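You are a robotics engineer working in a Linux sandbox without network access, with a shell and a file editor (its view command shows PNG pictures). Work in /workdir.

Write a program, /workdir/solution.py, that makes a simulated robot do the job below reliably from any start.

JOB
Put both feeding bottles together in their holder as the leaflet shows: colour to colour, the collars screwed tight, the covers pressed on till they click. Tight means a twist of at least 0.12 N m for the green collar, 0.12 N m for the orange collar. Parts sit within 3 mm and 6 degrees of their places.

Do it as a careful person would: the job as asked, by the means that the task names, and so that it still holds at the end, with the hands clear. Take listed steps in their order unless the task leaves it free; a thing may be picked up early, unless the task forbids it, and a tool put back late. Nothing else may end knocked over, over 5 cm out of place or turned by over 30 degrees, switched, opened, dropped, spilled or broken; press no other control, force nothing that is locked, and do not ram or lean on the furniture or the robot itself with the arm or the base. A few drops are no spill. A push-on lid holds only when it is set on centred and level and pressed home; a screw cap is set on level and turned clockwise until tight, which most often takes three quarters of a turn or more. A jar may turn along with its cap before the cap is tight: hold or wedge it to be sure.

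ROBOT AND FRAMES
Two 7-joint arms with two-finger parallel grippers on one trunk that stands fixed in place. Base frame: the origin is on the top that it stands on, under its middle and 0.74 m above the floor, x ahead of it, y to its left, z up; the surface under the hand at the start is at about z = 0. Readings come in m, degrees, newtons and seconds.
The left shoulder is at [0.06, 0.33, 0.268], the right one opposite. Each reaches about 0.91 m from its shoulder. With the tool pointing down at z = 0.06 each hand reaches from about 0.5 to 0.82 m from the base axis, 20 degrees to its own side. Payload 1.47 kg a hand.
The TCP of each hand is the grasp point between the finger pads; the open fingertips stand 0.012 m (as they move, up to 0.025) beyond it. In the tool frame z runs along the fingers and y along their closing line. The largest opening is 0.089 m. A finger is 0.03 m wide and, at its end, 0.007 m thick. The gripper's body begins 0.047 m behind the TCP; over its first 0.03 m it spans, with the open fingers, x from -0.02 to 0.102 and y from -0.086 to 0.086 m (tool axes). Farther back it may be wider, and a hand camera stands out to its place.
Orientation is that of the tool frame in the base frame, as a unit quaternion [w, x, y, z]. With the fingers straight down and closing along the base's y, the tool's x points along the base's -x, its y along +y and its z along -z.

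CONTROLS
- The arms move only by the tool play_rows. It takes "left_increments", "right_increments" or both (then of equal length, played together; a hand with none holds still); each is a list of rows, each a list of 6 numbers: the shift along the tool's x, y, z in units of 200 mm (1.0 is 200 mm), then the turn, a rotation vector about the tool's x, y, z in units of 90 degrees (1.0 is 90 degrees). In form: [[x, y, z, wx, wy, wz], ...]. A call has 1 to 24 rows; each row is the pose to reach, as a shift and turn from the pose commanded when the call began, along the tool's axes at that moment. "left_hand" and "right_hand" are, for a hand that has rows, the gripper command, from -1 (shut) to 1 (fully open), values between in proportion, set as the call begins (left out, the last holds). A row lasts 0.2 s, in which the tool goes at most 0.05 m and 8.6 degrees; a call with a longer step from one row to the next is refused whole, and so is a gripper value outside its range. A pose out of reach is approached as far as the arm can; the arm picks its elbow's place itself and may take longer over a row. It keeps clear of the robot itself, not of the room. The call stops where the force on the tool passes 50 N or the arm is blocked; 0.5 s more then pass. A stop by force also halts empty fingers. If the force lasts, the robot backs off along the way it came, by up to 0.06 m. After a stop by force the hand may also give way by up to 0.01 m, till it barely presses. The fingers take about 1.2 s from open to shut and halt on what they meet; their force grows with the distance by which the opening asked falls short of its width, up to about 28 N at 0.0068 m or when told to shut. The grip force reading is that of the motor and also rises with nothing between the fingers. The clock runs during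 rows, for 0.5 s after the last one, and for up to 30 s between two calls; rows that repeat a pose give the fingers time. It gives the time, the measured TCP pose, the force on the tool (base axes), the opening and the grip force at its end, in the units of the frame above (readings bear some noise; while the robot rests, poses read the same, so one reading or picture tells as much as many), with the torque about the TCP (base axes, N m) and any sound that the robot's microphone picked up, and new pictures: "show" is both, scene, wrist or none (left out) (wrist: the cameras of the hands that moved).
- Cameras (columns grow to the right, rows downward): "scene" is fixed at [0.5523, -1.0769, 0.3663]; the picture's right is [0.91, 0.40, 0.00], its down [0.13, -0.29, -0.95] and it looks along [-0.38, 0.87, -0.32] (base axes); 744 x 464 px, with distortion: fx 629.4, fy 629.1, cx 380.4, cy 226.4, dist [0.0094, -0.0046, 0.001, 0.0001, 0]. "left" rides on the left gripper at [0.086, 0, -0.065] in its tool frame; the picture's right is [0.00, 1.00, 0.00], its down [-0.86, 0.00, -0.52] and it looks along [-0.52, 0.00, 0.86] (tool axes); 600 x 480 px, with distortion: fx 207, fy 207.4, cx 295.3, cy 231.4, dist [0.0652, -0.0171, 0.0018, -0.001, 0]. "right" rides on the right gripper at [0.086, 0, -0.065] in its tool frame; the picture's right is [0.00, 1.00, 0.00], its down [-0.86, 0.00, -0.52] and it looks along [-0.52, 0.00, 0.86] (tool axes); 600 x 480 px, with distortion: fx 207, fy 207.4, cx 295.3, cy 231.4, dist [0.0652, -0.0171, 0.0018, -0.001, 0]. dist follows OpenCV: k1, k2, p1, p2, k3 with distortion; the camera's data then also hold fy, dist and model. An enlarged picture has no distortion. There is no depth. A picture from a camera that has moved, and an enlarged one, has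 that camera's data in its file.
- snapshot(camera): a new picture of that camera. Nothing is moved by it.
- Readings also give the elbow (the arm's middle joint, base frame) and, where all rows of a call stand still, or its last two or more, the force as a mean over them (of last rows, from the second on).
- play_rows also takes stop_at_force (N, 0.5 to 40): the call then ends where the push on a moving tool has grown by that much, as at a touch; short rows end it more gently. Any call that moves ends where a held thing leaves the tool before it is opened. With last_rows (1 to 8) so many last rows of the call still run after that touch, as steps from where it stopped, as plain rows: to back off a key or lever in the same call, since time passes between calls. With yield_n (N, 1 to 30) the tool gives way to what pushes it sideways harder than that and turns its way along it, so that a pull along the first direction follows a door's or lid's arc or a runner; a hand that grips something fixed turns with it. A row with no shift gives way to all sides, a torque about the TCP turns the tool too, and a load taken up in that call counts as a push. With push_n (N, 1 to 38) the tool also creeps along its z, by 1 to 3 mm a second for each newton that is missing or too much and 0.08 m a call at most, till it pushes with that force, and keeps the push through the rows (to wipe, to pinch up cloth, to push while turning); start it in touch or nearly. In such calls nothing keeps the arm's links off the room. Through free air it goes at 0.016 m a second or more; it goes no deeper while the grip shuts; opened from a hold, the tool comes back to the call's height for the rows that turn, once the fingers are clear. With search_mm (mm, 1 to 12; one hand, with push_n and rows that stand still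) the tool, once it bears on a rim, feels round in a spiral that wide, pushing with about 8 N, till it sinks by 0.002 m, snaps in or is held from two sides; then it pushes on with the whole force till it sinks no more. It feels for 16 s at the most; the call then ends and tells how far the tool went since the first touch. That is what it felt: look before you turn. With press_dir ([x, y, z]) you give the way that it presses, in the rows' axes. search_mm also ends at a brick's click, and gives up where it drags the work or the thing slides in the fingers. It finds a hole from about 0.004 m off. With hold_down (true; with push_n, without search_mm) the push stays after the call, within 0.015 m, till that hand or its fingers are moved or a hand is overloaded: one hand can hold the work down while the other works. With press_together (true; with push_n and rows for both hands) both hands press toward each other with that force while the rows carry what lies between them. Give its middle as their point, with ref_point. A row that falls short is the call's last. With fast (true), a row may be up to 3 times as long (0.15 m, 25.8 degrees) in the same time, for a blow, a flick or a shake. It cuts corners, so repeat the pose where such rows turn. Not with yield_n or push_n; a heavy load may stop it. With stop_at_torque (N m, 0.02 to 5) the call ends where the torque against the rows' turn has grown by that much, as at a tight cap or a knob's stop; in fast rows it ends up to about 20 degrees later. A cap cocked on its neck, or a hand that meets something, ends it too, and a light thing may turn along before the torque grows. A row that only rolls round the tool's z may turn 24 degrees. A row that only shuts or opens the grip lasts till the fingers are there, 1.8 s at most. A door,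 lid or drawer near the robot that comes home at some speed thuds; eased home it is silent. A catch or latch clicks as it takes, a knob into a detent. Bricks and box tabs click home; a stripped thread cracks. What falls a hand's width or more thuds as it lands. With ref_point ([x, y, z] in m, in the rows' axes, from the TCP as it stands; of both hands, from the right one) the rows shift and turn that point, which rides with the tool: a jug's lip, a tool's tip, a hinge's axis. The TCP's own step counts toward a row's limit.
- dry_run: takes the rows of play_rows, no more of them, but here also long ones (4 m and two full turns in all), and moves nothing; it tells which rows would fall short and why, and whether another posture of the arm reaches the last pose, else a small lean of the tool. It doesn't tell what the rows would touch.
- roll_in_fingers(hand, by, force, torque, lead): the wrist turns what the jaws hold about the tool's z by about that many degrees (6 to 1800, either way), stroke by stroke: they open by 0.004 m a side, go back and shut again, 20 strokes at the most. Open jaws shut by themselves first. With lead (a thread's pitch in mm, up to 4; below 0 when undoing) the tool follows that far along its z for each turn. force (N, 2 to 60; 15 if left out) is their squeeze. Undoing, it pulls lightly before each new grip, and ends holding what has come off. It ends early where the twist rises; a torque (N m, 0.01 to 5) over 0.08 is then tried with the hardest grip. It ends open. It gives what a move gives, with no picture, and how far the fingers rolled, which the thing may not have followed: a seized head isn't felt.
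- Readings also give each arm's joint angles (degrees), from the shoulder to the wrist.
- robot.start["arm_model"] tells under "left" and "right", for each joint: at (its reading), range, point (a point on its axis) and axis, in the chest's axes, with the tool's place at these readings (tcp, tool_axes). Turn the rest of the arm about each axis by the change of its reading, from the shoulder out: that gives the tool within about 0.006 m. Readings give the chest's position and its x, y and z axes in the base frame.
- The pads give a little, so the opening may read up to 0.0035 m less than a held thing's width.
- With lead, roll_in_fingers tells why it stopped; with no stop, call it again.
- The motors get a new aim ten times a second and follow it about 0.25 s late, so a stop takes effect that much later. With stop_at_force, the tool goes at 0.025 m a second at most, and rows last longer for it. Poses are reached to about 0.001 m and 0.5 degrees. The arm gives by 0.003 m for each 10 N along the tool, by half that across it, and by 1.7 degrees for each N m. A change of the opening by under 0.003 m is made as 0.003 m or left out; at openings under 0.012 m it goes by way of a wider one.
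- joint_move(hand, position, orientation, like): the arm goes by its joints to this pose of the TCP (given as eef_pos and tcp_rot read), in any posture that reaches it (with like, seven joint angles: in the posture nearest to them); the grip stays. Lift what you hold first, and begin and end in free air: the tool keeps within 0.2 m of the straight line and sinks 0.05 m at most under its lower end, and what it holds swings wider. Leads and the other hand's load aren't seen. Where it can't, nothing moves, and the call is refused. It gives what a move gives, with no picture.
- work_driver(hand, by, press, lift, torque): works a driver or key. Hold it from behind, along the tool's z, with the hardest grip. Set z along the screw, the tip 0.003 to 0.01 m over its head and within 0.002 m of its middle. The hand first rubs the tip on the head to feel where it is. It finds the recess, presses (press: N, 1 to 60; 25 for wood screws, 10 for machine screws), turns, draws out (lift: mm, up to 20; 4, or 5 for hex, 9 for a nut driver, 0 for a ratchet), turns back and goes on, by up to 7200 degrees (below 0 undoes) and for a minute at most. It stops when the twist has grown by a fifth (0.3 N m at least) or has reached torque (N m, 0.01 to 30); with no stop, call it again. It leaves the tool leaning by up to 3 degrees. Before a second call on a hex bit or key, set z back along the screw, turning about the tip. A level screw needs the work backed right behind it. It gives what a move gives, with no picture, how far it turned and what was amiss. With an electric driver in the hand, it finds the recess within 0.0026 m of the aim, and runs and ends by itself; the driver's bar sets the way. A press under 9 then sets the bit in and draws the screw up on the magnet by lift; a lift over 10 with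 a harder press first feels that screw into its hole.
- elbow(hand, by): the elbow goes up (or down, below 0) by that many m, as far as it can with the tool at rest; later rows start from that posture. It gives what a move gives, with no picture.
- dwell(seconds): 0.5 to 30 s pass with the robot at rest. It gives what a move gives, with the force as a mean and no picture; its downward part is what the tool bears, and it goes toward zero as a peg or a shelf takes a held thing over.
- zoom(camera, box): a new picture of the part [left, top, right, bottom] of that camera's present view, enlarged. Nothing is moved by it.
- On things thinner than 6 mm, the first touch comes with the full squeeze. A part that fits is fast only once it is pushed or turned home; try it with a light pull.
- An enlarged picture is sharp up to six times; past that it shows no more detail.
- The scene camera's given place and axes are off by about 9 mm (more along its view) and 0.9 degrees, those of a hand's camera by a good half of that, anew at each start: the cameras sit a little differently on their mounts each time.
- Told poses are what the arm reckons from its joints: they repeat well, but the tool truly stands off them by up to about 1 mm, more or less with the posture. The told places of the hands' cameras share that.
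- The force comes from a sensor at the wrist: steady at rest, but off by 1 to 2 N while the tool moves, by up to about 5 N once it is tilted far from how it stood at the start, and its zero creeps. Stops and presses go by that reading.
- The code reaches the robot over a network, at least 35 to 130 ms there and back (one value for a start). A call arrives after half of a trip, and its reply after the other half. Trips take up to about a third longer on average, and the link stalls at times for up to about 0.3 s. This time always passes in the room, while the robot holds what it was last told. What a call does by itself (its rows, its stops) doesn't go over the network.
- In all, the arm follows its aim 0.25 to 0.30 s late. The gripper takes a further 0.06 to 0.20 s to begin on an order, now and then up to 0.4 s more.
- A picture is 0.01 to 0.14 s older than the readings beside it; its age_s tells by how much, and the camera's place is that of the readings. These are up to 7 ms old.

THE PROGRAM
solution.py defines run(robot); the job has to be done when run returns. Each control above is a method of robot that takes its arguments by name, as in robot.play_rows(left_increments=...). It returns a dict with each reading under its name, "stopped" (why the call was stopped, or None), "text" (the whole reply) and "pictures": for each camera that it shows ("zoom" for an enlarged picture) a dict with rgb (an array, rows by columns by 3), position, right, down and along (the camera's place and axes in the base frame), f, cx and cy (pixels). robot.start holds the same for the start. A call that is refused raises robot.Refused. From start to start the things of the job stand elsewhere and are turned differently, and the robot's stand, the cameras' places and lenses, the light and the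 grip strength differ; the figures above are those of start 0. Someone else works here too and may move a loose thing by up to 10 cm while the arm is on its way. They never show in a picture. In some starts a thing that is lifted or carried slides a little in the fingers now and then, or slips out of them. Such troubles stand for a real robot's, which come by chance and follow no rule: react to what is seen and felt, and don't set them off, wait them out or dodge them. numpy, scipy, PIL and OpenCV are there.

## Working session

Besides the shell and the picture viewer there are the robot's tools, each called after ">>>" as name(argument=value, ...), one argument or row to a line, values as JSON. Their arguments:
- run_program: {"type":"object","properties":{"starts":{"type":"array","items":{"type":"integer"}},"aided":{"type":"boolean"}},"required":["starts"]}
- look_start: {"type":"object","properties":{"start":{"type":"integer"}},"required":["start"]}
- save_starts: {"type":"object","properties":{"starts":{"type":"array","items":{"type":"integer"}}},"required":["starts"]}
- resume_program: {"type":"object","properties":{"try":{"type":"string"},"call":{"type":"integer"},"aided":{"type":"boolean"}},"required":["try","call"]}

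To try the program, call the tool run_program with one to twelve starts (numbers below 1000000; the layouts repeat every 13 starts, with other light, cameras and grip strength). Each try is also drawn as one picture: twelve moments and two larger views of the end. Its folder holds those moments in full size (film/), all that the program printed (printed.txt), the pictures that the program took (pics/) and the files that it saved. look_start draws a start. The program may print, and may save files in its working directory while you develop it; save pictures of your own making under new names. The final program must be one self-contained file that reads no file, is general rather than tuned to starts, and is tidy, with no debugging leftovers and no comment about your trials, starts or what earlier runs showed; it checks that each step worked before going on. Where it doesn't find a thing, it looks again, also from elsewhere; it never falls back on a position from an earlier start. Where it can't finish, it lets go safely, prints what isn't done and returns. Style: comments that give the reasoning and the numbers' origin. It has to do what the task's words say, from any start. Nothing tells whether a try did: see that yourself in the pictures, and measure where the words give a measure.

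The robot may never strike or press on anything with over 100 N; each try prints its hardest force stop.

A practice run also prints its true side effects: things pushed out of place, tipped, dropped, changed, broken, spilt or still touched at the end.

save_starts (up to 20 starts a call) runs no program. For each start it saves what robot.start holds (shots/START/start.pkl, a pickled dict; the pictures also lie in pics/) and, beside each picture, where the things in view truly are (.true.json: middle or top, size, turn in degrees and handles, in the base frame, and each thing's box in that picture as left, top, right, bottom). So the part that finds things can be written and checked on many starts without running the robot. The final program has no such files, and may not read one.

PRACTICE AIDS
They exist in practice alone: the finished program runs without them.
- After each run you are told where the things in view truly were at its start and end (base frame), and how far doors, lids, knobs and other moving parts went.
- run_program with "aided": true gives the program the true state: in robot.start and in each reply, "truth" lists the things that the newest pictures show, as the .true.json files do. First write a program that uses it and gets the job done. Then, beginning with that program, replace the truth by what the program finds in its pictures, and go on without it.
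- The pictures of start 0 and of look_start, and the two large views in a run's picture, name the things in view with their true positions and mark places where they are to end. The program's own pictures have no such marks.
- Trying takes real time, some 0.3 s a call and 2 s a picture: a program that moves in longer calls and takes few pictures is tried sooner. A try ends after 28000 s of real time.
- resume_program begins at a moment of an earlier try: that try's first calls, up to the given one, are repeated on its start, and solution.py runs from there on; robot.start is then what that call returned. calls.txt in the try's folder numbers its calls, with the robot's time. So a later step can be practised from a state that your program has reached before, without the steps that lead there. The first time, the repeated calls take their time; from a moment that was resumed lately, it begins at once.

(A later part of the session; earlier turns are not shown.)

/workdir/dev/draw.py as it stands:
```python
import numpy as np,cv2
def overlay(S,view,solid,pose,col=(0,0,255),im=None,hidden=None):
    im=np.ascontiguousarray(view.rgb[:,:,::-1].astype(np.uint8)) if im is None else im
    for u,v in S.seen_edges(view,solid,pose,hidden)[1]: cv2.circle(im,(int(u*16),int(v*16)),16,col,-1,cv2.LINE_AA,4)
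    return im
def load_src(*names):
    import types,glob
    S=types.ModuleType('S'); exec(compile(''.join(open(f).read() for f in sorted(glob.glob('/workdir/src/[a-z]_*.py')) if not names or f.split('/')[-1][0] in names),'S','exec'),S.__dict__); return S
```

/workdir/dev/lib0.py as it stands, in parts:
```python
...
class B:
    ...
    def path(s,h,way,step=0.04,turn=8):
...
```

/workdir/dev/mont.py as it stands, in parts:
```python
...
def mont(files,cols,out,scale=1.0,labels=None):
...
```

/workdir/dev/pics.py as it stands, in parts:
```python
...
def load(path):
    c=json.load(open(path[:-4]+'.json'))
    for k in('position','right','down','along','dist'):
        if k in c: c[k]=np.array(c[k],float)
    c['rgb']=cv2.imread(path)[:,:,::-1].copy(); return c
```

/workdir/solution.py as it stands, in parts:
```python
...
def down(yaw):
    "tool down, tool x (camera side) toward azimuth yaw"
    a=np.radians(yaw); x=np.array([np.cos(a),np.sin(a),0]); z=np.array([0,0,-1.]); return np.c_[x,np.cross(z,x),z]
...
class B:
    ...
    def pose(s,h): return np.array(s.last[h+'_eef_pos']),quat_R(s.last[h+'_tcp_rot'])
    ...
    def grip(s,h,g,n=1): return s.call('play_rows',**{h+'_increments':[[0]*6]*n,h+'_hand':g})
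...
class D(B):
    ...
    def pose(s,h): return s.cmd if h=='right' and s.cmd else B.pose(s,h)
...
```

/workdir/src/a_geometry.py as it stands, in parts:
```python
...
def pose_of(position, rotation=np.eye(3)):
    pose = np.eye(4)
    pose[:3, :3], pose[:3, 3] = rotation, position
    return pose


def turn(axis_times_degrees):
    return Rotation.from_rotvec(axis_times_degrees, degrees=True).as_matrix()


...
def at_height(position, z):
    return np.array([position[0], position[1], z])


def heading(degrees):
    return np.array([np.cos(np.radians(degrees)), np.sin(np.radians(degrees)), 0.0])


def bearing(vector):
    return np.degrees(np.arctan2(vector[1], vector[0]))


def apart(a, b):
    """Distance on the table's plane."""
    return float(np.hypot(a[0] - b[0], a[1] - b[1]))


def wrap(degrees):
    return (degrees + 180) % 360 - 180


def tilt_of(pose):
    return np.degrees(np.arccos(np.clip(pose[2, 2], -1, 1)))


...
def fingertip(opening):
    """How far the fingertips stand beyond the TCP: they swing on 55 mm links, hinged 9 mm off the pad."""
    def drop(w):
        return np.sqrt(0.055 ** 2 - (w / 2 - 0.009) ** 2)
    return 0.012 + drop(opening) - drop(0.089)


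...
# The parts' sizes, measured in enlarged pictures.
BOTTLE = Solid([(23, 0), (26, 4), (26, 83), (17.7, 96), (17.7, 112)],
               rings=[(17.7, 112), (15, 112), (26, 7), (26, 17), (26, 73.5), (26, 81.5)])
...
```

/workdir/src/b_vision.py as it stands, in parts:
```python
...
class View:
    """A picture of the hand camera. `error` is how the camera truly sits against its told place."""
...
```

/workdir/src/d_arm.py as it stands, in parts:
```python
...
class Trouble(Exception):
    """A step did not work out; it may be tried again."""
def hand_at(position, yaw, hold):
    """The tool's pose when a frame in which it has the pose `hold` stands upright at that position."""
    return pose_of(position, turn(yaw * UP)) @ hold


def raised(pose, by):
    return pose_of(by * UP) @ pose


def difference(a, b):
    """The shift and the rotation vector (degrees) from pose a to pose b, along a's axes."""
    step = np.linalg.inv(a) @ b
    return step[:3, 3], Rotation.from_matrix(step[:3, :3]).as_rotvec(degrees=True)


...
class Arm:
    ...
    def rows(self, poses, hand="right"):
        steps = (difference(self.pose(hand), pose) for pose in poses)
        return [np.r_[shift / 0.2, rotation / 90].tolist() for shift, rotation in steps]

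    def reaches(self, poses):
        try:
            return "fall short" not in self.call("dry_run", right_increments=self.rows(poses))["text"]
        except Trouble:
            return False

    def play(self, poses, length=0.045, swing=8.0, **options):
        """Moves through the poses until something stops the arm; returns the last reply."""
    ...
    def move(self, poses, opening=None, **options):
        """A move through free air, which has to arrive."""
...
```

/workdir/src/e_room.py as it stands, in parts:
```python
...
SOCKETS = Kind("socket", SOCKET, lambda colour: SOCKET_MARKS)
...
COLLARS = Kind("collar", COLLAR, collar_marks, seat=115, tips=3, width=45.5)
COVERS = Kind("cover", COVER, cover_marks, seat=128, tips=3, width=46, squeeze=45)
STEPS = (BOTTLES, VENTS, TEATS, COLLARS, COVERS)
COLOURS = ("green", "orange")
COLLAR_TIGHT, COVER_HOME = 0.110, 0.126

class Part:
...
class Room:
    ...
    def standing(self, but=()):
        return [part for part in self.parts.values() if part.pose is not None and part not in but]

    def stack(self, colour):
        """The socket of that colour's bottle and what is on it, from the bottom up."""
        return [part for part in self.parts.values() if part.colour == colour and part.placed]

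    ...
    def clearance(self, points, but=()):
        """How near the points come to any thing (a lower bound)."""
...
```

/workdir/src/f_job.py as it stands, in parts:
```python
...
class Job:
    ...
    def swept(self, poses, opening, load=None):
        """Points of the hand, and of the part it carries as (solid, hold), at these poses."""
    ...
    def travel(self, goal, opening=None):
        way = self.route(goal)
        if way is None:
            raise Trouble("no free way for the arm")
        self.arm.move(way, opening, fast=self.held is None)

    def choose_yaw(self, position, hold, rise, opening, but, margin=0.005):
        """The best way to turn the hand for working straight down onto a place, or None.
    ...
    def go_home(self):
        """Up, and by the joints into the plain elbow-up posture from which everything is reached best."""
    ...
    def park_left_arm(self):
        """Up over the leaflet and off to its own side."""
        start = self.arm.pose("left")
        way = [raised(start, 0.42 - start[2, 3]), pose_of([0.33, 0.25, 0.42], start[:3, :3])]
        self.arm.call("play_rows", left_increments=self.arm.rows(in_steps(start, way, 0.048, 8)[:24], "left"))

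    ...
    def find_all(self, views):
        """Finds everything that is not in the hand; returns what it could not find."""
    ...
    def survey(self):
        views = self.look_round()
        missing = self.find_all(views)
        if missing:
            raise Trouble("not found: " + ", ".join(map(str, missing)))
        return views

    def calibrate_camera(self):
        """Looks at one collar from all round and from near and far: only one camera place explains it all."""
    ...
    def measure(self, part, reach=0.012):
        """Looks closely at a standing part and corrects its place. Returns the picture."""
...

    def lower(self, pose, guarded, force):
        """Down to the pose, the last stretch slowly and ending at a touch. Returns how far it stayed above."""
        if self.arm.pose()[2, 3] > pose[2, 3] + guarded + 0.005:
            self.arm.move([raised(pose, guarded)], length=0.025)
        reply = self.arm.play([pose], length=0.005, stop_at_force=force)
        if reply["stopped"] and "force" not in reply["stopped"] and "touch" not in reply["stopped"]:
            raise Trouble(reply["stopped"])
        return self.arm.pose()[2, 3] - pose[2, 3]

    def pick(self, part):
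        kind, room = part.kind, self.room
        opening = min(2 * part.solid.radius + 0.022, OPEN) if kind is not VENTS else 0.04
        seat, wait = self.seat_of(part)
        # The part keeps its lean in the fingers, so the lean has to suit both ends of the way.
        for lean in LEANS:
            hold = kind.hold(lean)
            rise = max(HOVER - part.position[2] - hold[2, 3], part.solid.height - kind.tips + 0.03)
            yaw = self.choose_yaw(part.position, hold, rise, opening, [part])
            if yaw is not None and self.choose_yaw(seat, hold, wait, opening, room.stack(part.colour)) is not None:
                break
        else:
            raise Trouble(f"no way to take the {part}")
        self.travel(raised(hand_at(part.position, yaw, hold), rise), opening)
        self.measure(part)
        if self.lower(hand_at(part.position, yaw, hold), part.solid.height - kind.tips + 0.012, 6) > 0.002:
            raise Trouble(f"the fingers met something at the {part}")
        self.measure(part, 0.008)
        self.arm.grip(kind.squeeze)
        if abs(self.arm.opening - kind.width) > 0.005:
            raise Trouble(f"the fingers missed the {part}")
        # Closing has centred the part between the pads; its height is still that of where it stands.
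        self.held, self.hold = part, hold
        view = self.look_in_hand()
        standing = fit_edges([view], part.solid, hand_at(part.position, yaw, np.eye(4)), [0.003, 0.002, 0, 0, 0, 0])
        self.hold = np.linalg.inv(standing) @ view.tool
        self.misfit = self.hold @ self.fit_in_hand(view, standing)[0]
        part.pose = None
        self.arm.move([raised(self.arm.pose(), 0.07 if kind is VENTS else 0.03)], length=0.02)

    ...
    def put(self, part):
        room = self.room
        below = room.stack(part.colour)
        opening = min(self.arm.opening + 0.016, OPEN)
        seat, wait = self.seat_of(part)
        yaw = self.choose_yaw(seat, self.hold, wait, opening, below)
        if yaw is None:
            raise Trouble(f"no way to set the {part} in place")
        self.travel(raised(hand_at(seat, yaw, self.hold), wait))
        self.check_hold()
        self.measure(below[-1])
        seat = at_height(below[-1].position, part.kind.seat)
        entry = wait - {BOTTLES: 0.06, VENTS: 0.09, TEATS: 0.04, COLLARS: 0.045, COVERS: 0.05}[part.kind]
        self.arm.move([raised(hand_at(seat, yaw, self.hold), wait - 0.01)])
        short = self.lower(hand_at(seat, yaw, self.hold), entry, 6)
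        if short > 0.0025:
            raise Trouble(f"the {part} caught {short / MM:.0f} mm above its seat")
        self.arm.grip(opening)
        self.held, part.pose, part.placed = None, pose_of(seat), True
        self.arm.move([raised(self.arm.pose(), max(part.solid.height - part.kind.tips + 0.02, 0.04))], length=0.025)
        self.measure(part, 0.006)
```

```bash
cd /workdir; cat > src/g_fasten.py <<'E'

    # ------------------------------------------------------------ screwing and pressing

    def choose_sweep(self, collar, opening):
        """A hold on the collar, and the yaws between which the hand can turn it in one stroke."""
        position, but = at_height(collar.position, COLLAR_TIGHT), self.room.stack(collar.colour)
        side, best = bearing(position - BASE), (0, None, 0, 0)
        for lean in LEANS[:4]:
            hold = COLLARS.hold(lean)
            poses = {twist: hand_at(position, side + twist, hold) for twist in range(-120, 121, 10)}
            way = arc(self.arm.pose(), raised(poses[0], 0.06)) + [poses[0]]
            nearer = pose_of(-0.004 * heading(side))
            if not self.arm.reaches(way):
                continue
            low, high = (next((sign * limit for limit in (120, 80, 60, 40, 20) if self.arm.reaches(
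                way + [nearer @ poses[sign * twist] for twist in range(0, limit + 1, 20)])), 0) for sign in (-1, 1))
            free = [twist for twist in range(low, high + 1, 10) if self.room.clearance(
                self.swept([poses[twist], raised(poses[twist], 0.05)], opening), but) > 0.008]
            for first in free:
                for last in free:
                    span = first - last
                    merit = span - abs(first + last) / 20 - 2 * lean
                    if 30 <= span <= 170 and merit > best[0] and all(t in free for t in range(last, first, 10)):
                        best = merit, hold, side + first, side + last
            if best[0] > 70:
                break
        if best[1] is None:
            raise Trouble(f"no room to turn the {collar}")
        return best[1:]

    def twist(self, axis):
        """The wrist's torque about the upright line through that point; clockwise turning makes it positive."""
        state = self.arm.state
        return state["right_wrist_torque"][2] + np.cross(self.arm.pose()[:3, 3] - axis, state["right_ft_force"])[2]

    def stroke(self, axis, angle, push):
        """Turns the gripped collar clockwise while pressing it down. Returns how far it turned."""
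        start = self.arm.pose()
        about, count = pose_of(at_height(axis, 0)), int(np.ceil(angle / 8))
        poses = [about @ pose_of(np.zeros(3), turn(-angle * i / count * UP)) @ np.linalg.inv(about) @ start
                 for i in range(1, count + 1)]
        # Still rows come first, so that the push has built up when the turn begins.
        self.arm.call("play_rows", right_increments=self.arm.rows([start] * min(24 - count, 6) + poses),
                      push_n=push, press_dir=(-start[2, :3]).tolist(), stop_at_torque=0.3)
        return -wrap(bearing(self.arm.pose()[:3, 0]) - bearing(start[:3, 0]))

    def screw(self, collar):
        """The bottle is held by its friction in the socket: 0.0125 N m for each newton that presses it down."""
        opening = 2 * COLLAR.radius + 0.014
        hold, first, last = self.choose_sweep(collar, opening)
        self.travel(raised(hand_at(collar.position, first, hold), 0.06), opening)
        self.measure(collar, 0.006)
        turned = 0
        for _ in range(30):
            foot = max(COLLARS.seat - THREAD_PITCH * turned / 360, COLLAR_TIGHT)
            axis = at_height(collar.position, foot)
            if turned == 0:
                if self.lower(hand_at(axis, first, hold), 0.03, 6) > 0.002:
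                    raise Trouble(f"the fingers met something at the {collar}")
            self.arm.grip(0)
            firm = turned >= THREAD_TURNS
            angle = min(first - last, 45 if firm else max(THREAD_TURNS + 5 - turned, 20))
            turned += self.stroke(axis, angle, 17 if firm else 7)
            loaded = self.twist(axis)
            self.arm.grip(opening)
            twist = loaded - self.twist(axis)
            if firm and twist > 0.17:
                break
            foot = max(COLLARS.seat - THREAD_PITCH * turned / 360, COLLAR_TIGHT)
            now = bearing(self.arm.pose()[:3, 0])
            self.arm.move([hand_at(at_height(axis, foot), yaw, hold)
                           for yaw in np.linspace(now, now + wrap(first - now), int(abs(wrap(first - now)) / 15) + 2)[1:]],
                          fast=True)
        else:
            raise Trouble(f"the {collar} does not get tight")
        collar.pose = pose_of(at_height(axis, COLLAR_TIGHT))
        self.arm.move([raised(self.arm.pose(), 0.06)], length=0.03)
        self.measure(collar, 0.006)

    def press(self, cover):
        """Presses on the cover's flat top with the shut fingertips: a grip on its sides would slide."""
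        but = self.room.stack(cover.colour)
        for lean in LEANS:
            # A leaning hand touches with the fingertips' low corner.
            corner = pose_of([-0.013 * bool(lean), 0, -fingertip(0)])
            hold = pose_of(COVER.height * UP, turn([0, lean, 0]) @ DOWN) @ corner
            yaw = self.choose_yaw(cover.position, hold, 0.04, 0, but)
            if yaw is not None:
                break
        else:
            raise Trouble(f"no way to press the {cover}")
        self.travel(raised(hand_at(cover.position, yaw, hold), 0.04), 0)
        self.measure(cover, 0.006)
        self.lower(raised(hand_at(cover.position, yaw, hold), -0.001), 0.008, 4)
        reply = self.arm.call("play_rows", right_increments=[[0] * 6] * 12, push_n=30,
                              press_dir=(-self.arm.pose()[2, :3]).tolist())
        self.arm.move([raised(self.arm.pose(), 0.05)], length=0.02)
        if "snap" not in str(reply.get("heard")):
            raise Trouble(f"the {cover} did not click")
        cover.pose = pose_of(at_height(cover.position, COVER_HOME))
        self.measure(cover, 0.006)

    # ------------------------------------------------------------ the whole

    def work(self):
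        self.park_left_arm()
        self.go_home()
        views = self.survey()
        self.calibrate_camera()
        for view in views:
            view.error = self.arm.camera_error
        self.find_all(views)
        for kind in STEPS:
            for colour in COLOURS:
                part = self.room.parts[kind, colour]
                self.pick(part)
                self.put(part)
                if kind is COLLARS:
                    self.screw(part)
                if kind is COVERS:
                    self.press(part)
        self.go_home()


def run(robot):
    Job(robot).work()
E
sed -i 's/^COLLAR_TIGHT, COVER_HOME = 0.110, 0.126/COLLAR_TIGHT, COVER_HOME = 0.110, 0.126\nTHREAD_PITCH, THREAD_TURNS = 0.003, 560/' src/e_room.py
cat > dev/debug.py <<'E'


# ======== development wrapper (not in the final file)
import pickle, time, traceback
LOG = []; TXT = []; N = dict(call=0, pic=0, truth=[], depth=0)
np.set_printoptions(precision=1, suppress=True, linewidth=200)
def say(*a): TXT.append(' '.join(str(x) for x in a))
def true_near(p, kind=None):
    c = [(np.linalg.norm(np.array([*t['centre'][:2], t['foot_top_z'][0]]) - p), i) for i, t in enumerate(N['truth'])
         if kind is None or t['name'].endswith(kind.name.replace('socket', 'holder'))]
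    return N['truth'][min(c)[1]] if c else None
def true_off(p, kind):
    t = true_near(p, kind)
    if t is None: return ''
    q = np.array([*t['centre'][:2], t['foot_top_z'][0]])
    if kind is SOCKETS: q = min((q + g * 0.055 * heading(t['yaw']) for g in (-1, 1)), key=lambda x: apart(x, p))
    return f"err={(p - q) * 1e3} tilt={t['tilt']}"
_call = Arm.call
def call(self, control, **k):
    N['call'] += 1
    r = _call(self, control, **k)
    if r.get('truth'): N['truth'] = r['truth']
    for c in r.get('pictures', {}).values(): N['pic'] += 1; c['n'] = N['pic']
    if control not in ('dry_run', 'zoom', 'snapshot'):
        p = self.pose(); o = {a: (np.round(b, 2).tolist() if a != 'right_increments' else len(b)) for a, b in k.items() if a in ('right_increments', 'right_hand', 'push_n', 'stop_at_force')}
        ex = [l[:110] for l in r['text'].split('\n') if not l.startswith(('left_', 'right_', 'clock', 'chest')) and 'joints allow' not in l]
        say(f"    #{N['call']} t={r['clock']} {list(o.values())} p={p[:3,3]*1e3} tw={wrap(bearing(p[:3,0])-bearing(p[:3,3]-BASE)):.0f} ln={180-tilt_of(p):.1f} F={r['right_ft_force']} T={r['right_wrist_torque'][2]} w={r['right_width']*1e3:.1f} g={r['right_grip_force']}", ex or '')
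    elif control == 'dry_run' and 'fall short' in r['text']: say(f"    #{N['call']} dry:", r['text'][r['text'].find('fall short'):][10:130])
    return r
Arm.call = call
_vi = View.__init__
def vi(self, picture, error, opening): _vi(self, picture, error, opening); self.n = picture.get('n')
View.__init__ = vi
def vrec(v): return dict(n=v.n, error=v.error, opening=v.opening, call=N['call'], truth=N['truth'])
_fs = fit_standing
def fit_standing(views, solid, position, reach, hidden=None):
    q, s = _fs(views, solid, position, reach, hidden); N['fit'] = (views, position, q, s); return q, s
def wrap_method(name, after=None):
    f = getattr(Job, name)
    def g(self, *a, **k):
        if after is None: say(f"{name} {' '.join(str(x) for x in a if isinstance(x, (Part, str)))} #{N['call']}")
        r = None
        try:
            r = f(self, *a, **k); return r
        except Trouble as t:
            if not getattr(t, 'said', 0): say('  TROUBLE', t); t.said = 1
            raise
        finally:
            if after: after(self, r, *a)
    setattr(Job, name, g)
def a_measure(self, r, part, *a):
    views, p0, q, s = N['fit']
    say(f"  measure {part} pic{views[0].n} moved={(q-p0)[:2]*1e3} score={s:.2f}", true_off(q, part.kind))
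    LOG.append(dict(vrec(views[0]), what='measure', kind=part.kind.name, colour=part.colour, placed=part.placed, p0=p0, q=q, score=s))
def a_hand(self, r, view, pose):
    if r is None: return
    d = difference(pose, view.tool @ r[0])
    say(f"  in hand pic{view.n} d={d[0]*1e3} {d[1]} score={r[1]:.2f}", true_off((view.tool @ r[0])[:3, 3], self.held.kind))
    LOG.append(dict(vrec(view), what='hand', kind=self.held.kind.name, colour=self.held.colour, pose=pose, fit=view.tool @ r[0], score=r[1]))
def a_find(self, r, views):
    say('  found', [f"{p.kind.name[:3]}{p.colour[0]} {np.round(p.position[:2]*1e3).astype(int).tolist()}" for p in self.room.standing()], 'missing', [str(m) for m in r or []])
    LOG.append(dict(what='survey', views=[vrec(v) for v in views]))
def a_cal(self, r): say('  camera', self.arm.camera_error[:3, 3] * 1e3, np.round(difference(np.eye(4), self.arm.camera_error)[1], 2).tolist())
for n_, a_ in (('measure', a_measure), ('fit_in_hand', a_hand), ('find_all', a_find), ('calibrate_camera', a_cal)): wrap_method(n_, a_)
for n_ in ('pick', 'put', 'screw', 'press', 'survey', 'go_home') + tuple(x for x in ('recover', 'stand_up', 'give_up') if hasattr(Job, x)): wrap_method(n_)
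_run = run
def run(robot):
    t0 = time.process_time()
    try: _run(robot)
    except Exception as e:
        say(traceback.format_exc()[-900:]); print('EXC', repr(e)[:200])
    tr = [l for l in TXT if 'TROUBLE' in l]
    print(f"calls {N['call']} pics {N['pic']} cpu {time.process_time()-t0:.0f}s troubles:", [l[10:90] for l in tr][:8])
    open('log.txt', 'w').write('\n'.join(TXT) + '\n'); pickle.dump(LOG, open('log.pkl', 'wb'))
E
cat > dev/build.sh <<'E'
#!/bin/bash
cd /workdir; cat src/[a-z]_*.py > solution.py
[ "$1" = final ] || cat dev/debug.py >> solution.py
python3 -c "exec(open('solution.py').read())" && wc -l solution.py
E
chmod +x dev/build.sh; dev/build.sh
```

```text
1213 solution.py
```

>>> run_program(
  starts=[40,42],
  aided=true,
)

```text
start 40: the program ran to its end; ended at 64 s after 62 calls; force stops 0; side effects: wj bottle green is still touched; picture: runs/016_start40/film.png
truly, at the start (base frame, m): bottle holder middle [0.248, -0.311, 0.017], turned -31.0 degrees; green feeding bottle middle [0.279, -0.12, 0.056], turned -61.0 degrees; vent tube middle [0.372, -0.203, 0.059], turned -57.0 degrees; teat middle [0.111, -0.173, 0.021], turned -55.0 degrees; orange feeding bottle middle [0.437, -0.434, 0.056], turned -44.0 degrees; vent tube middle [0.411, -0.261, 0.059], turned -57.0 degrees; teat middle [0.247, -0.487, 0.021], turned -78.0 degrees; green collar middle [0.017, -0.119, 0.011], turned 68.0 degrees; green teat cover middle [0.173, -0.112, 0.023], turned 51.0 degrees; orange collar middle [0.355, -0.527, 0.011], turned 43.0 degrees; orange teat cover middle [0.534, -0.492, 0.023], turned 82.0 degrees; feeding bottle leaflet middle [0.458, -0.049, 0.133], turned -47.0 degrees; drying stand middle [0.391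, -0.232, 0.022], turned -57.0 degrees
truly, at the end (base frame, m): bottle holder middle [0.246, -0.31, 0.017], turned -31.0 degrees; green feeding bottle middle [0.2, -0.281, 0.085], turned -72.0 degrees; vent tube middle [0.372, -0.203, 0.059], turned -57.0 degrees; teat middle [0.111, -0.173, 0.021], turned -55.0 degrees; orange feeding bottle middle [0.437, -0.434, 0.056], turned -44.0 degrees; vent tube middle [0.411, -0.261, 0.059], turned -57.0 degrees; teat middle [0.247, -0.487, 0.021], turned -78.0 degrees; green collar middle [0.017, -0.119, 0.011], turned 68.0 degrees; green teat cover middle [0.173, -0.112, 0.023], turned 51.0 degrees; orange collar middle [0.355, -0.527, 0.011], turned 43.0 degrees; orange teat cover middle [0.534, -0.492, 0.023], turned 82.0 degrees; drying stand middle [0.391, -0.232, 0.022], turned -57.0 degrees; feeding bottle leaflet middle [0.458, -0.049, 0.133], turned -47.0 degrees
EXC Trouble('the green bottle caught 21 mm above its seat')
calls 62 pics 16 cpu 15s troubles: ['the green bottle caught 21 mm above its seat']

start 42: the program ran to its end; ended at 85 s after 90 calls; force stops 0; side effects: wj bottle orange is still touched; picture: runs/016_start42/film.png
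truly, at the start (base frame, m): bottle holder middle [0.221, -0.289, 0.017], turned -42.0 degrees; green feeding bottle middle [0.283, -0.13, 0.056], turned -53.0 degrees; vent tube middle [0.338, -0.194, 0.059], turned -56.0 degrees; teat middle [0.141, -0.13, 0.021], turned -14.0 degrees; orange feeding bottle middle [0.463, -0.355, 0.056], turned -83.0 degrees; vent tube middle [0.377, -0.252, 0.059], turned -56.0 degrees; teat middle [0.292, -0.52, 0.021], turned -25.0 degrees; green teat cover middle [0.163, -0.049, 0.023], turned 46.0 degrees; orange collar middle [0.387, -0.59, 0.011], turned 32.0 degrees; orange teat cover middle [0.477, -0.511, 0.023], turned 69.0 degrees; feeding bottle leaflet middle [0.54, -0.14, 0.133], turned -51.0 degrees; drying stand middle [0.358, -0.223, 0.022], turned -56.0 degrees
truly, at the end (base frame, m): bottle holder middle [0.222, -0.289, 0.017], turned -42.0 degrees; green feeding bottle middle [0.182, -0.252, 0.064], turned -16.0 degrees; vent tube middle [0.338, -0.194, 0.059], turned -56.0 degrees; teat middle [0.141, -0.13, 0.021], turned -14.0 degrees; orange feeding bottle middle [0.264, -0.326, 0.084], turned -77.0 degrees; vent tube middle [0.377, -0.252, 0.059], turned -56.0 degrees; teat middle [0.292, -0.52, 0.021], turned -25.0 degrees; green teat cover middle [0.163, -0.049, 0.023], turned 46.0 degrees; orange collar middle [0.387, -0.59, 0.011], turned 32.0 degrees; orange teat cover middle [0.477, -0.511, 0.023], turned 69.0 degrees; drying stand middle [0.358, -0.223, 0.022], turned -56.0 degrees; feeding bottle leaflet middle [0.54, -0.14, 0.133], turned -51.0 degrees
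EXC Trouble('the orange bottle caught 20 mm above its seat')
calls 90 pics 22 cpu 16s troubles: ['the orange bottle caught 20 mm above its seat']
```

```bash
cd /workdir; wc -l src/*; grep -v '^    #' runs/016_start40/log.txt | cut -c1-330 | head -20; grep '^    #' runs/016_start40/log.txt | tail -9 | cut -c1-200;  grep -v '^    #' runs/016_start42/log.txt | cut -c1-200 | tail -28 | head -18
cat > dev/show.py <<'E'
import sys,glob,pickle,numpy as np,cv2
sys.path.insert(0,'/workdir/dev')
from draw import *; from pics import load; from mont import mont
S=load_src()
def files(run): return sorted([f for f in glob.glob(f'/workdir/runs/{run}/pics/*.png') if not f.split('/')[-1].startswith('000')],key=lambda f:int(f.split('/')[-1].split('_')[0]))
def view(run,e): return S.View(load(files(run)[e['n']-1]),e['error'],e['opening'])
def log(run): return pickle.load(open(f'/workdir/runs/{run}/log.pkl','rb'))
def part(e):
    p=S.Part([k for k in (S.SOCKETS,*S.STEPS) if k.name==e['kind']][0],e['colour']); p.placed=e.get('placed',False); return p
def drawn(run,n):
    es=[e for e in log(run) if e.get('n')==n]
    if not es: return cv2.imread(files(run)[n-1])
    e=es[-1]; return overlay(S,view(run,e),part(e).visible_solid,S.pose_of(e['q']) if e['what']=='measure' else e['fit'])
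if __name__=='__main__':
    cols,scale=int(sys.argv[1]),float(sys.argv[2]); ims=[];L=[]
    for a in sys.argv[3:]:
        if 'start' in a: run=a
        else: ims.append(drawn(run,int(a))); L.append(run[9:]+':'+a)
    mont(ims,cols,'/workdir/out/m1.png',scale,L)
E
python3 dev/show.py 3 0.8 016_start40 12 13 14 15 16 016_start42 22
```

```text
  143 src/a_geometry.py
  158 src/b_vision.py
  169 src/c_search.py
  145 src/d_arm.py
   99 src/e_room.py
  299 src/f_job.py
  126 src/g_fasten.py
 1139 total
go_home  #1
survey  #3
  found ['socg [194, -276]', 'soco [292, -331]', 'botg [270, -114]', 'boto [430, -422]', 'veng [360, -196]', 'veno [398, -252]', 'teag [103, -171]', 'teao [245, -475]', 'colg [8, -127]', 'colo [356, -517]', 'covg [161, -111]', 'covo [530, -480]'] missing []
  camera [ 7.5 -1.6 -7.7] [-0.04, 0.02, 0.62]
  found ['socg [200, -282]', 'soco [295, -339]', 'botg [277, -119]', 'boto [436, -433]', 'veng [371, -202]', 'veno [409, -260]', 'teag [110, -173]', 'teao [247, -486]', 'colg [16, -119]', 'colo [355, -526]', 'covg [171, -110]', 'covo [532, -491]'] missing []
pick green bottle #31
  measure green bottle pic12 moved=[ 0.  -0.5] score=0.67 err=[-1.6  0.8  0. ] tilt=0
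  measure green bottle pic13 moved=[-0.4 -0. ] score=0.67 err=[-2.   0.7  0. ] tilt=0
  in hand pic14 d=[ 0.4 -0.2  0.3] [-0.3 -0.2 -0. ] score=0.71 err=[-1.1  0.5  0.3] tilt=0
put green bottle #55
  in hand pic15 d=[ 0.4 -0.2  0.3] [-0.3 -0.2  0. ] score=0.57 err=[-1.9  0.   0.1] tilt=0
  measure socket of the green bottle pic16 moved=[-0.5  0.2] score=0.69 err=[-1.1  0.7  0. ] tilt=0
  TROUBLE the green bottle caught 21 mm above its seat
Traceback (most recent call last):
  File "solution.py", line 1208, in run
    try: _run(robot)
         ~~~~^^^^^^^
  File "solution.py", line 1139, in run
    Job(robot).work()
    ~~~~~~~~~~~~~~~^^
put green bottle #63
  in hand pic15 d=[ 0.2  0.  -0.1] [-0.  -0.3 -0. ] score=0.63 err=[ 0.3 -0.6  0.3] tilt=0
  measure socket of the green bottle pic16 moved=[-0.4 -1.1] score=0.64 err=[0.7 0.2 0. ] tilt=0
  measure green bottle pic17 moved=[ 1.1 -0.6] score=0.50 err=[-0.1 -0.6  0. ] tilt=0
pick orange bottle #73
  measure orange bottle pic18 moved=[-0.5 -0.2] score=0.65 err=[1.1 0.1 0. ] tilt=0
  measure orange bottle pic19 moved=[-0.5 -0.1] score=0.69 err=[0.6 0.  0. ] tilt=0
  in hand pic20 d=[ 0.1 -0.1 -0.2] [-0.1 -0.2 -0. ] score=0.70 err=[ 0.7 -0.5 -0.2] tilt=0
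put orange bottle #83
  in hand pic21 d=[ 0.1 -0.  -0.2] [-0.1 -0.3  0. ] score=0.64 err=[0.7 0.2 0.1] tilt=0
  measure socket of the orange bottle pic22 moved=[-0.3 -1. ] score=0.66 err=[0.  0.1 0. ] tilt=0
  TROUBLE the orange bottle caught 20 mm above its seat
Traceback (most recent call last):
  File "solution.py", line 1208, in run
    try: _run(robot)
         ~~~~^^^^^^^
  File "solution.py", line 1139, in run
    Job(robot).work()
```

View /workdir/out/m1.png

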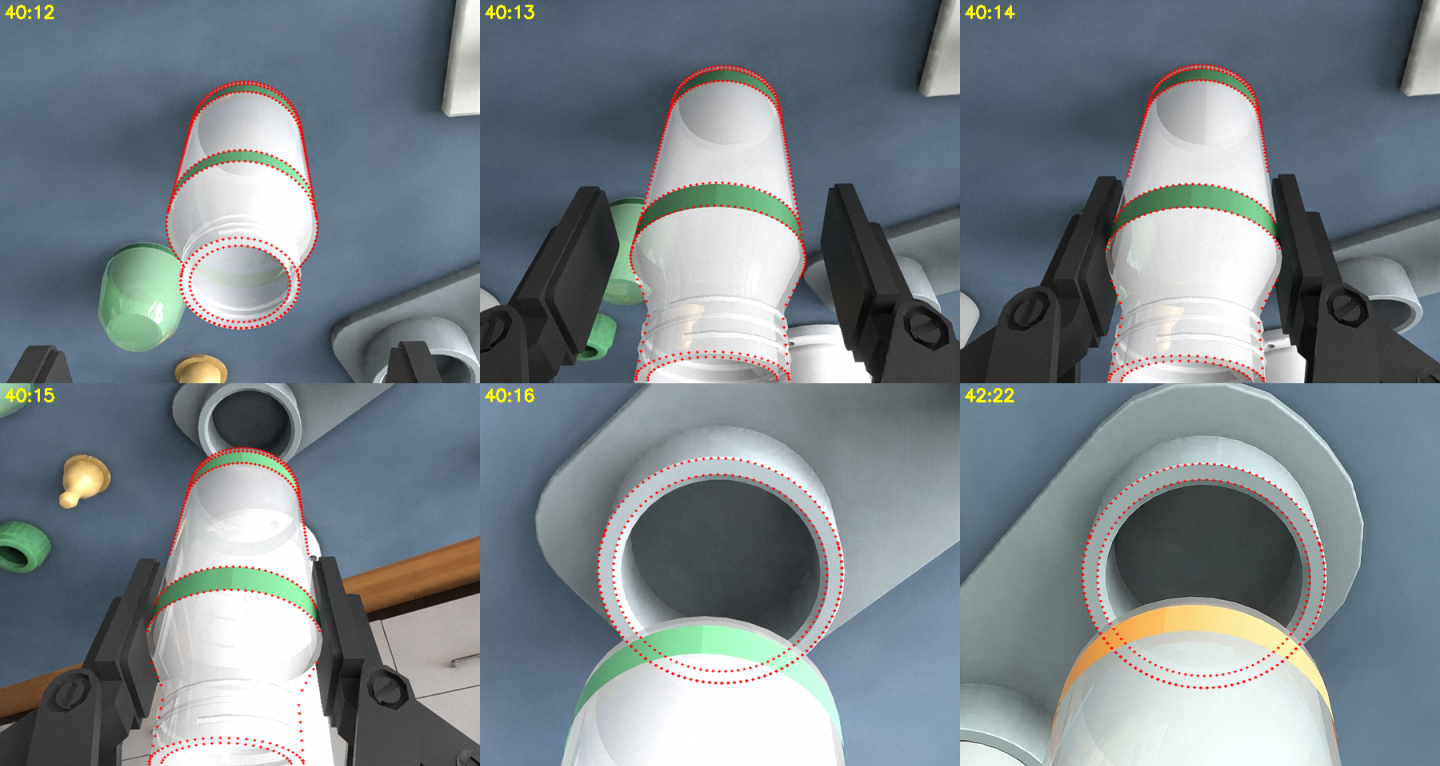

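```bash
cd /workdir; python3 - <<'E'
s=open('src/f_job.py').read()
old=s[s.index("    def lower(self"):s.index("    def pick(self")]
new='''    def lower(self, pose, guarded, force, pushes=1):
        """Down to the pose, the last stretch slowly and ending at a touch. Returns how far it stayed above.

        A part that grazes a chamfer nudges what is below into line, so it may be given more than one push.
        """
        if self.arm.pose()[2, 3] > pose[2, 3] + guarded + 0.005:
            self.arm.move([raised(pose, guarded)], length=0.025)
        for _ in range(pushes):
            stopped = self.arm.play([pose], length=0.005, stop_at_force=force)["stopped"]
            if stopped and "force" not in stopped:
                raise Trouble(stopped)
            short = self.arm.pose()[2, 3] - pose[2, 3]
            if short < 0.001 or not stopped or self.arm.state["right_ft_force"][2] > 2 * force:
                break
        return short

'''
s=s.replace(old,new)
s=s.replace("entry, 6)\n","entry, 14 if part.kind is BOTTLES else 5, 3)\n")
open('src/f_job.py','w').write(s)
s=open('src/a_geometry.py').read()
s=s.replace("(17.7, 96), (17.7, 112)],","(17.7, 96), (17.7, 112)],")
open('src/a_geometry.py','w').write(s)
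E
dev/build.sh
```

```text
1220 solution.py
```

>>> run_program(
  starts=[40,42],
  aided=true,
)

```text
start 40: the program ran to its end; ended at 142 s after 153 calls; force stops 0; side effects: wj teat green is still touched; picture: runs/017_start40/film.png
truly, at the start (base frame, m): bottle holder middle [0.248, -0.311, 0.017], turned -31.0 degrees; green feeding bottle middle [0.279, -0.12, 0.056], turned -61.0 degrees; vent tube middle [0.372, -0.203, 0.059], turned -57.0 degrees; teat middle [0.111, -0.173, 0.021], turned -55.0 degrees; orange feeding bottle middle [0.437, -0.434, 0.056], turned -44.0 degrees; vent tube middle [0.411, -0.261, 0.059], turned -57.0 degrees; teat middle [0.247, -0.487, 0.021], turned -78.0 degrees; green collar middle [0.017, -0.119, 0.011], turned 68.0 degrees; green teat cover middle [0.173, -0.112, 0.023], turned 51.0 degrees; orange collar middle [0.355, -0.527, 0.011], turned 43.0 degrees; orange teat cover middle [0.534, -0.492, 0.023], turned 82.0 degrees; feeding bottle leaflet middle [0.458, -0.049, 0.133], turned -47.0 degrees; drying stand middle [0.391, -0.232, 0.022], turned -57.0 degrees
truly, at the end (base frame, m): bottle holder middle [0.248, -0.311, 0.017], turned -31.0 degrees; green feeding bottle middle [0.2, -0.282, 0.064], turned -72.0 degrees; vent tube middle [0.199, -0.281, 0.083], turned -60.0 degrees; teat middle [0.208, -0.279, 0.15], turned -108.0 degrees; orange feeding bottle middle [0.295, -0.34, 0.064], turned -31.0 degrees; vent tube middle [0.295, -0.34, 0.083], turned -70.0 degrees; teat middle [0.247, -0.487, 0.021], turned -78.0 degrees; green collar middle [0.017, -0.119, 0.011], turned 68.0 degrees; green teat cover middle [0.173, -0.112, 0.023], turned 51.0 degrees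; orange collar middle [0.355, -0.527, 0.011], turned 43.0 degrees; orange teat cover middle [0.534, -0.492, 0.023], turned 82.0 degrees; drying stand middle [0.391, -0.232, 0.022], turned -57.0 degrees; feeding bottle leaflet middle [0.458, -0.049, 0.133], turned -47.0 degrees
EXC Trouble('the teat of the green bottle caught 4 mm above its seat')
calls 153 pics 40 cpu 21s troubles: ['the teat of the green bottle caught 4 mm above its seat']

start 42: the program ran to its end; ended at 115 s after 126 calls; force stops 0; side effects: none; picture: runs/017_start42/film.png
truly, at the start (base frame, m): bottle holder middle [0.221, -0.289, 0.017], turned -42.0 degrees; green feeding bottle middle [0.283, -0.13, 0.056], turned -53.0 degrees; vent tube middle [0.338, -0.194, 0.059], turned -56.0 degrees; teat middle [0.141, -0.13, 0.021], turned -14.0 degrees; orange feeding bottle middle [0.463, -0.355, 0.056], turned -83.0 degrees; vent tube middle [0.377, -0.252, 0.059], turned -56.0 degrees; teat middle [0.292, -0.52, 0.021], turned -25.0 degrees; green teat cover middle [0.163, -0.049, 0.023], turned 46.0 degrees; orange collar middle [0.387, -0.59, 0.011], turned 32.0 degrees; orange teat cover middle [0.477, -0.511, 0.023], turned 69.0 degrees; feeding bottle leaflet middle [0.54, -0.14, 0.133], turned -51.0 degrees; drying stand middle [0.358, -0.223, 0.022], turned -56.0 degrees
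truly, at the end (base frame, m): bottle holder middle [0.221, -0.289, 0.017], turned -42.0 degrees; green feeding bottle middle [0.181, -0.252, 0.064], turned -16.0 degrees; vent tube middle [0.182, -0.252, 0.083], turned -50.0 degrees; teat middle [0.141, -0.13, 0.021], turned -14.0 degrees; orange feeding bottle middle [0.263, -0.326, 0.064], turned -78.0 degrees; vent tube middle [0.374, -0.31, 0.013], turned 21.0 degrees; teat middle [0.292, -0.52, 0.021], turned -25.0 degrees; green collar middle [0.016, -0.169, 0.011], turned 26.0 degrees; green teat cover middle [0.163, -0.049, 0.023], turned 46.0 degrees; orange collar middle [0.387, -0.59, 0.011], turned 32.0 degrees; orange teat cover middle [0.477, -0.511, 0.023], turned 69.0 degrees; drying stand middle [0.358, -0.223, 0.022], turned -56.0 degrees; feeding bottle leaflet middle [0.54, -0.14, 0.133], turned -51.0 degrees
EXC Trouble('the arm did not arrive (stopped in row 5 (right hand): the held thing left the tool; the commanded pose is now the measured one)')
calls 126 pics 32 cpu 19s troubles: ['the arm did not arrive (stopped in row 5 (right hand): the held thing left the t']
```

```bash
cd /workdir; grep -B100 TROUBLE runs/017_start40/log.txt | grep -A100 'pick teat' | grep -v dry: | cut -c1-170; echo; grep -B16 TROUBLE runs/017_start42/log.txt | cut -c1-170; grep 'measure\|in hand' runs/017_start40/log.txt | sed -n '13,24p' | cut -c1-150; python3 dev/show.py 4 0.7 017_start40 26 27 28 29 35 36 37 38 39 40 017_start42 31 32
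```

```text
pick teat of the green bottle #125
    #137 t=126.2 [6, 0.28] p=[ 110.7 -173.8  149.8] tw=0 ln=5.2 F=[0.2, -0.1, 0.1] T=-0.02 w=56.7 g=0.0 
  measure teat of the green bottle pic36 moved=[0.1 0.1] score=0.75 err=[-0.9 -0.5  0. ] tilt=0
    #139 t=127.6 [3] p=[ 109.7 -172.7   80.4] tw=-0 ln=5.5 F=[-0.2, -0.3, 0.0] T=0.01 w=56.7 g=0.0 
    #140 t=130.7 [10, 6] p=[ 111.1 -172.5   30.2] tw=1 ln=4.7 F=[-0.1, -0.1, 0.2] T=0.0 w=56.7 g=0.1 
  measure teat of the green bottle pic37 moved=[-0.2  0.6] score=0.65 err=[-1.   0.1  0. ] tilt=0
    #142 t=132.3 [1, -0.48] p=[ 111.  -172.6   30.2] tw=1 ln=4.7 F=[0.0, -0.1, 0.1] T=0.0 w=23.9 g=3.2 
  in hand pic38 d=[ 0.7 -0.7 -2.2] [ -1.1 -10.1  -0.1] score=0.70 err=[-0.5  0.5 -2.2] tilt=1
    #144 t=133.7 [2] p=[ 110.4 -172.7   60.5] tw=0 ln=4.6 F=[0.2, 0.0, -0.2] T=-0.01 w=23.9 g=3.3 
put teat of the green bottle #144
    #146 t=136.4 [10] p=[ 200.4 -281.5  207.9] tw=1 ln=4.5 F=[0.1, -0.1, 0.0] T=0.0 w=23.9 g=2.5 
  in hand pic39 d=[-2.8 -0.5 -3.9] [ -1.3 -10.7  -0. ] score=0.74 err=[-4.7  0.2 -4.2] tilt=1
  measure vent tube of the green bottle pic40 moved=[-0.1  0.2] score=0.70 err=[-0.6  0.2  0. ] tilt=0
    #149 t=137.7 [1] p=[ 204.6 -280.2  199.7] tw=1 ln=5.5 F=[-0.1, 0.0, 0.1] T=0.0 w=23.9 g=2.6 
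    #150 t=138.7 [2] p=[ 204.3 -280.5  169.9] tw=1 ln=5.5 F=[0.3, 0.1, 0.1] T=0.0 w=23.9 g=2.5 
    #151 t=140.3 [4, 5] p=[ 204.9 -279.4  159. ] tw=0 ln=5.5 F=[0.0, -0.2, 0.8] T=0.0 w=23.9 g=2.6 ['stopped in row 4 (right hand): the force on the tool changed by as mu
    #152 t=141.3 [1, 5] p=[ 205.  -279.6  158.9] tw=1 ln=5.5 F=[-0.2, -0.1, 1.2] T=0.0 w=23.9 g=2.4 ['stopped in row 1 (right hand): the force on the tool changed by as m
    #153 t=142.4 [1, 5] p=[ 205.1 -279.7  158.8] tw=1 ln=5.5 F=[-0.1, -0.1, 0.5] T=-0.01 w=26.0 g=6.9 ['stopped in row 1 (right hand): the force on the tool changed by as
  TROUBLE the teat of the green bottle caught 4 mm above its seat

    #110 t=101.4 [4] p=[ 183.1 -251.   178.7] tw=0 ln=0.8 F=[0.0, 0.1, -0.3] T=0.01 w=17.1 g=28.4 
    #111 t=103.2 [6, 5] p=[ 183.4 -251.2  150.1] tw=-0 ln=0.1 F=[-0.4, -0.1, 0.4] T=0.01 w=17.1 g=27.0 
    #112 t=104.4 [1, -0.26] p=[ 183.4 -251.2  150. ] tw=-0 ln=0.1 F=[0.0, 0.0, -0.1] T=0.01 w=32.8 g=0.0 
    #113 t=105.5 [2] p=[ 182.8 -251.3  189.8] tw=-0 ln=0.2 F=[0.2, -0.1, -0.3] T=0.0 w=32.8 g=0.1 
  measure vent tube of the green bottle pic29 moved=[0.5 0.1] score=0.67 err=[0.5 0.2 0. ] tilt=0
pick vent tube of the orange bottle #114
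    #117 t=107.5 [5, -0.1] p=[ 378.5 -251.8  163.1] tw=0 ln=0.0 F=[-0.1, 0.1, -0.3] T=0.0 w=40.0 g=0.0 
  measure vent tube of the orange bottle pic30 moved=[-0.2 -1.1] score=0.69 err=[ 0.5 -0.4  0. ] tilt=0
    #119 t=108.5 [1] p=[ 376.4 -252.3  145.8] tw=0 ln=0.0 F=[0.0, 0.0, -0.2] T=0.01 w=40.0 g=0.0 
    #120 t=110.1 [5, 6] p=[ 377.7 -252.5  126.2] tw=0 ln=0.0 F=[0.1, 0.3, -0.3] T=0.01 w=40.0 g=0.0 
  measure vent tube of the orange bottle pic31 moved=[-0.1 -0.1] score=0.59 err=[ 0.4 -0.5  0. ] tilt=0
    #122 t=111.7 [1, -1.0] p=[ 378.6 -252.5  126.1] tw=0 ln=0.1 F=[-0.1, 0.2, -0.2] T=0.0 w=17.1 g=28.0 
  in hand pic32 d=[2.1 0.5 0.2] [ 0.3 -1.1 -0. ] score=0.67 err=[ 2.4 -0.   0.2] tilt=0
    #124 t=113.4 [4] p=[ 377.6 -252.2  196.8] tw=0 ln=0.1 F=[0.2, 0.1, -0.4] T=0.0 w=17.1 g=28.2 
put vent tube of the orange bottle #124
    #126 t=114.9 [5] p=[ 294.4 -307.   256.2] tw=-1 ln=0.3 F=[-0.3, 0.0, -0.4] T=0.0 w=0.0 g=22.5 ['heard: thud', 'stopped in row 5 (right hand): the held thing left the 
  TROUBLE the arm did not arrive (stopped in row 5 (right hand): the held thing left the tool; the commanded pose is now the measured one)
  measure vent tube of the green bottle pic24 moved=[-0.  -0.7] score=0.66 err=[-1.4  0.6  0. ] tilt=0
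  measure vent tube of the green bottle pic25 moved=[-0.   0.2] score=0.59 err=[-1.5  0.8  0. ] tilt=0
  in hand pic26 d=[ 2.2 -1.2  0.3] [-0.7 -1.1  0. ] score=0.65 err=[0.5 0.3 0.3] tilt=0
  in hand pic27 d=[ 1.9 -1.   0.3] [-0.6 -1.   0. ] score=0.68 err=[0.5 1.2 0.8] tilt=0
  measure green bottle pic28 moved=[-0.1 -0.4] score=0.59 err=[-1.   0.4  0. ] tilt=0
  measure vent tube of the green bottle pic29 moved=[-0.5  0.6] score=0.70 err=[-0.5 -0.   0. ] tilt=0
  measure vent tube of the orange bottle pic30 moved=[-0.7 -0.1] score=0.67 err=[-1.3  0.5  0. ] tilt=0
  measure vent tube of the orange bottle pic31 moved=[-0.3  0.1] score=0.58 err=[-1.6  0.6  0. ] tilt=0
  in hand pic32 d=[ 2.4 -0.8  0.8] [-0.4 -0.9 -0. ] score=0.64 err=[0.9 0.8 0.8] tilt=0
  in hand pic33 d=[ 2.4 -0.8  0.7] [-0.4 -1.   0. ] score=0.69 err=[ 0.5 -0.3  0.2] tilt=0
  measure orange bottle pic34 moved=[-0.2 -0.1] score=0.53 err=[-1.7  0.4  0. ] tilt=0
  measure vent tube of the orange bottle pic35 moved=[0.6 0.4] score=0.68 err=[-1.   0.8  0. ] tilt=0
```

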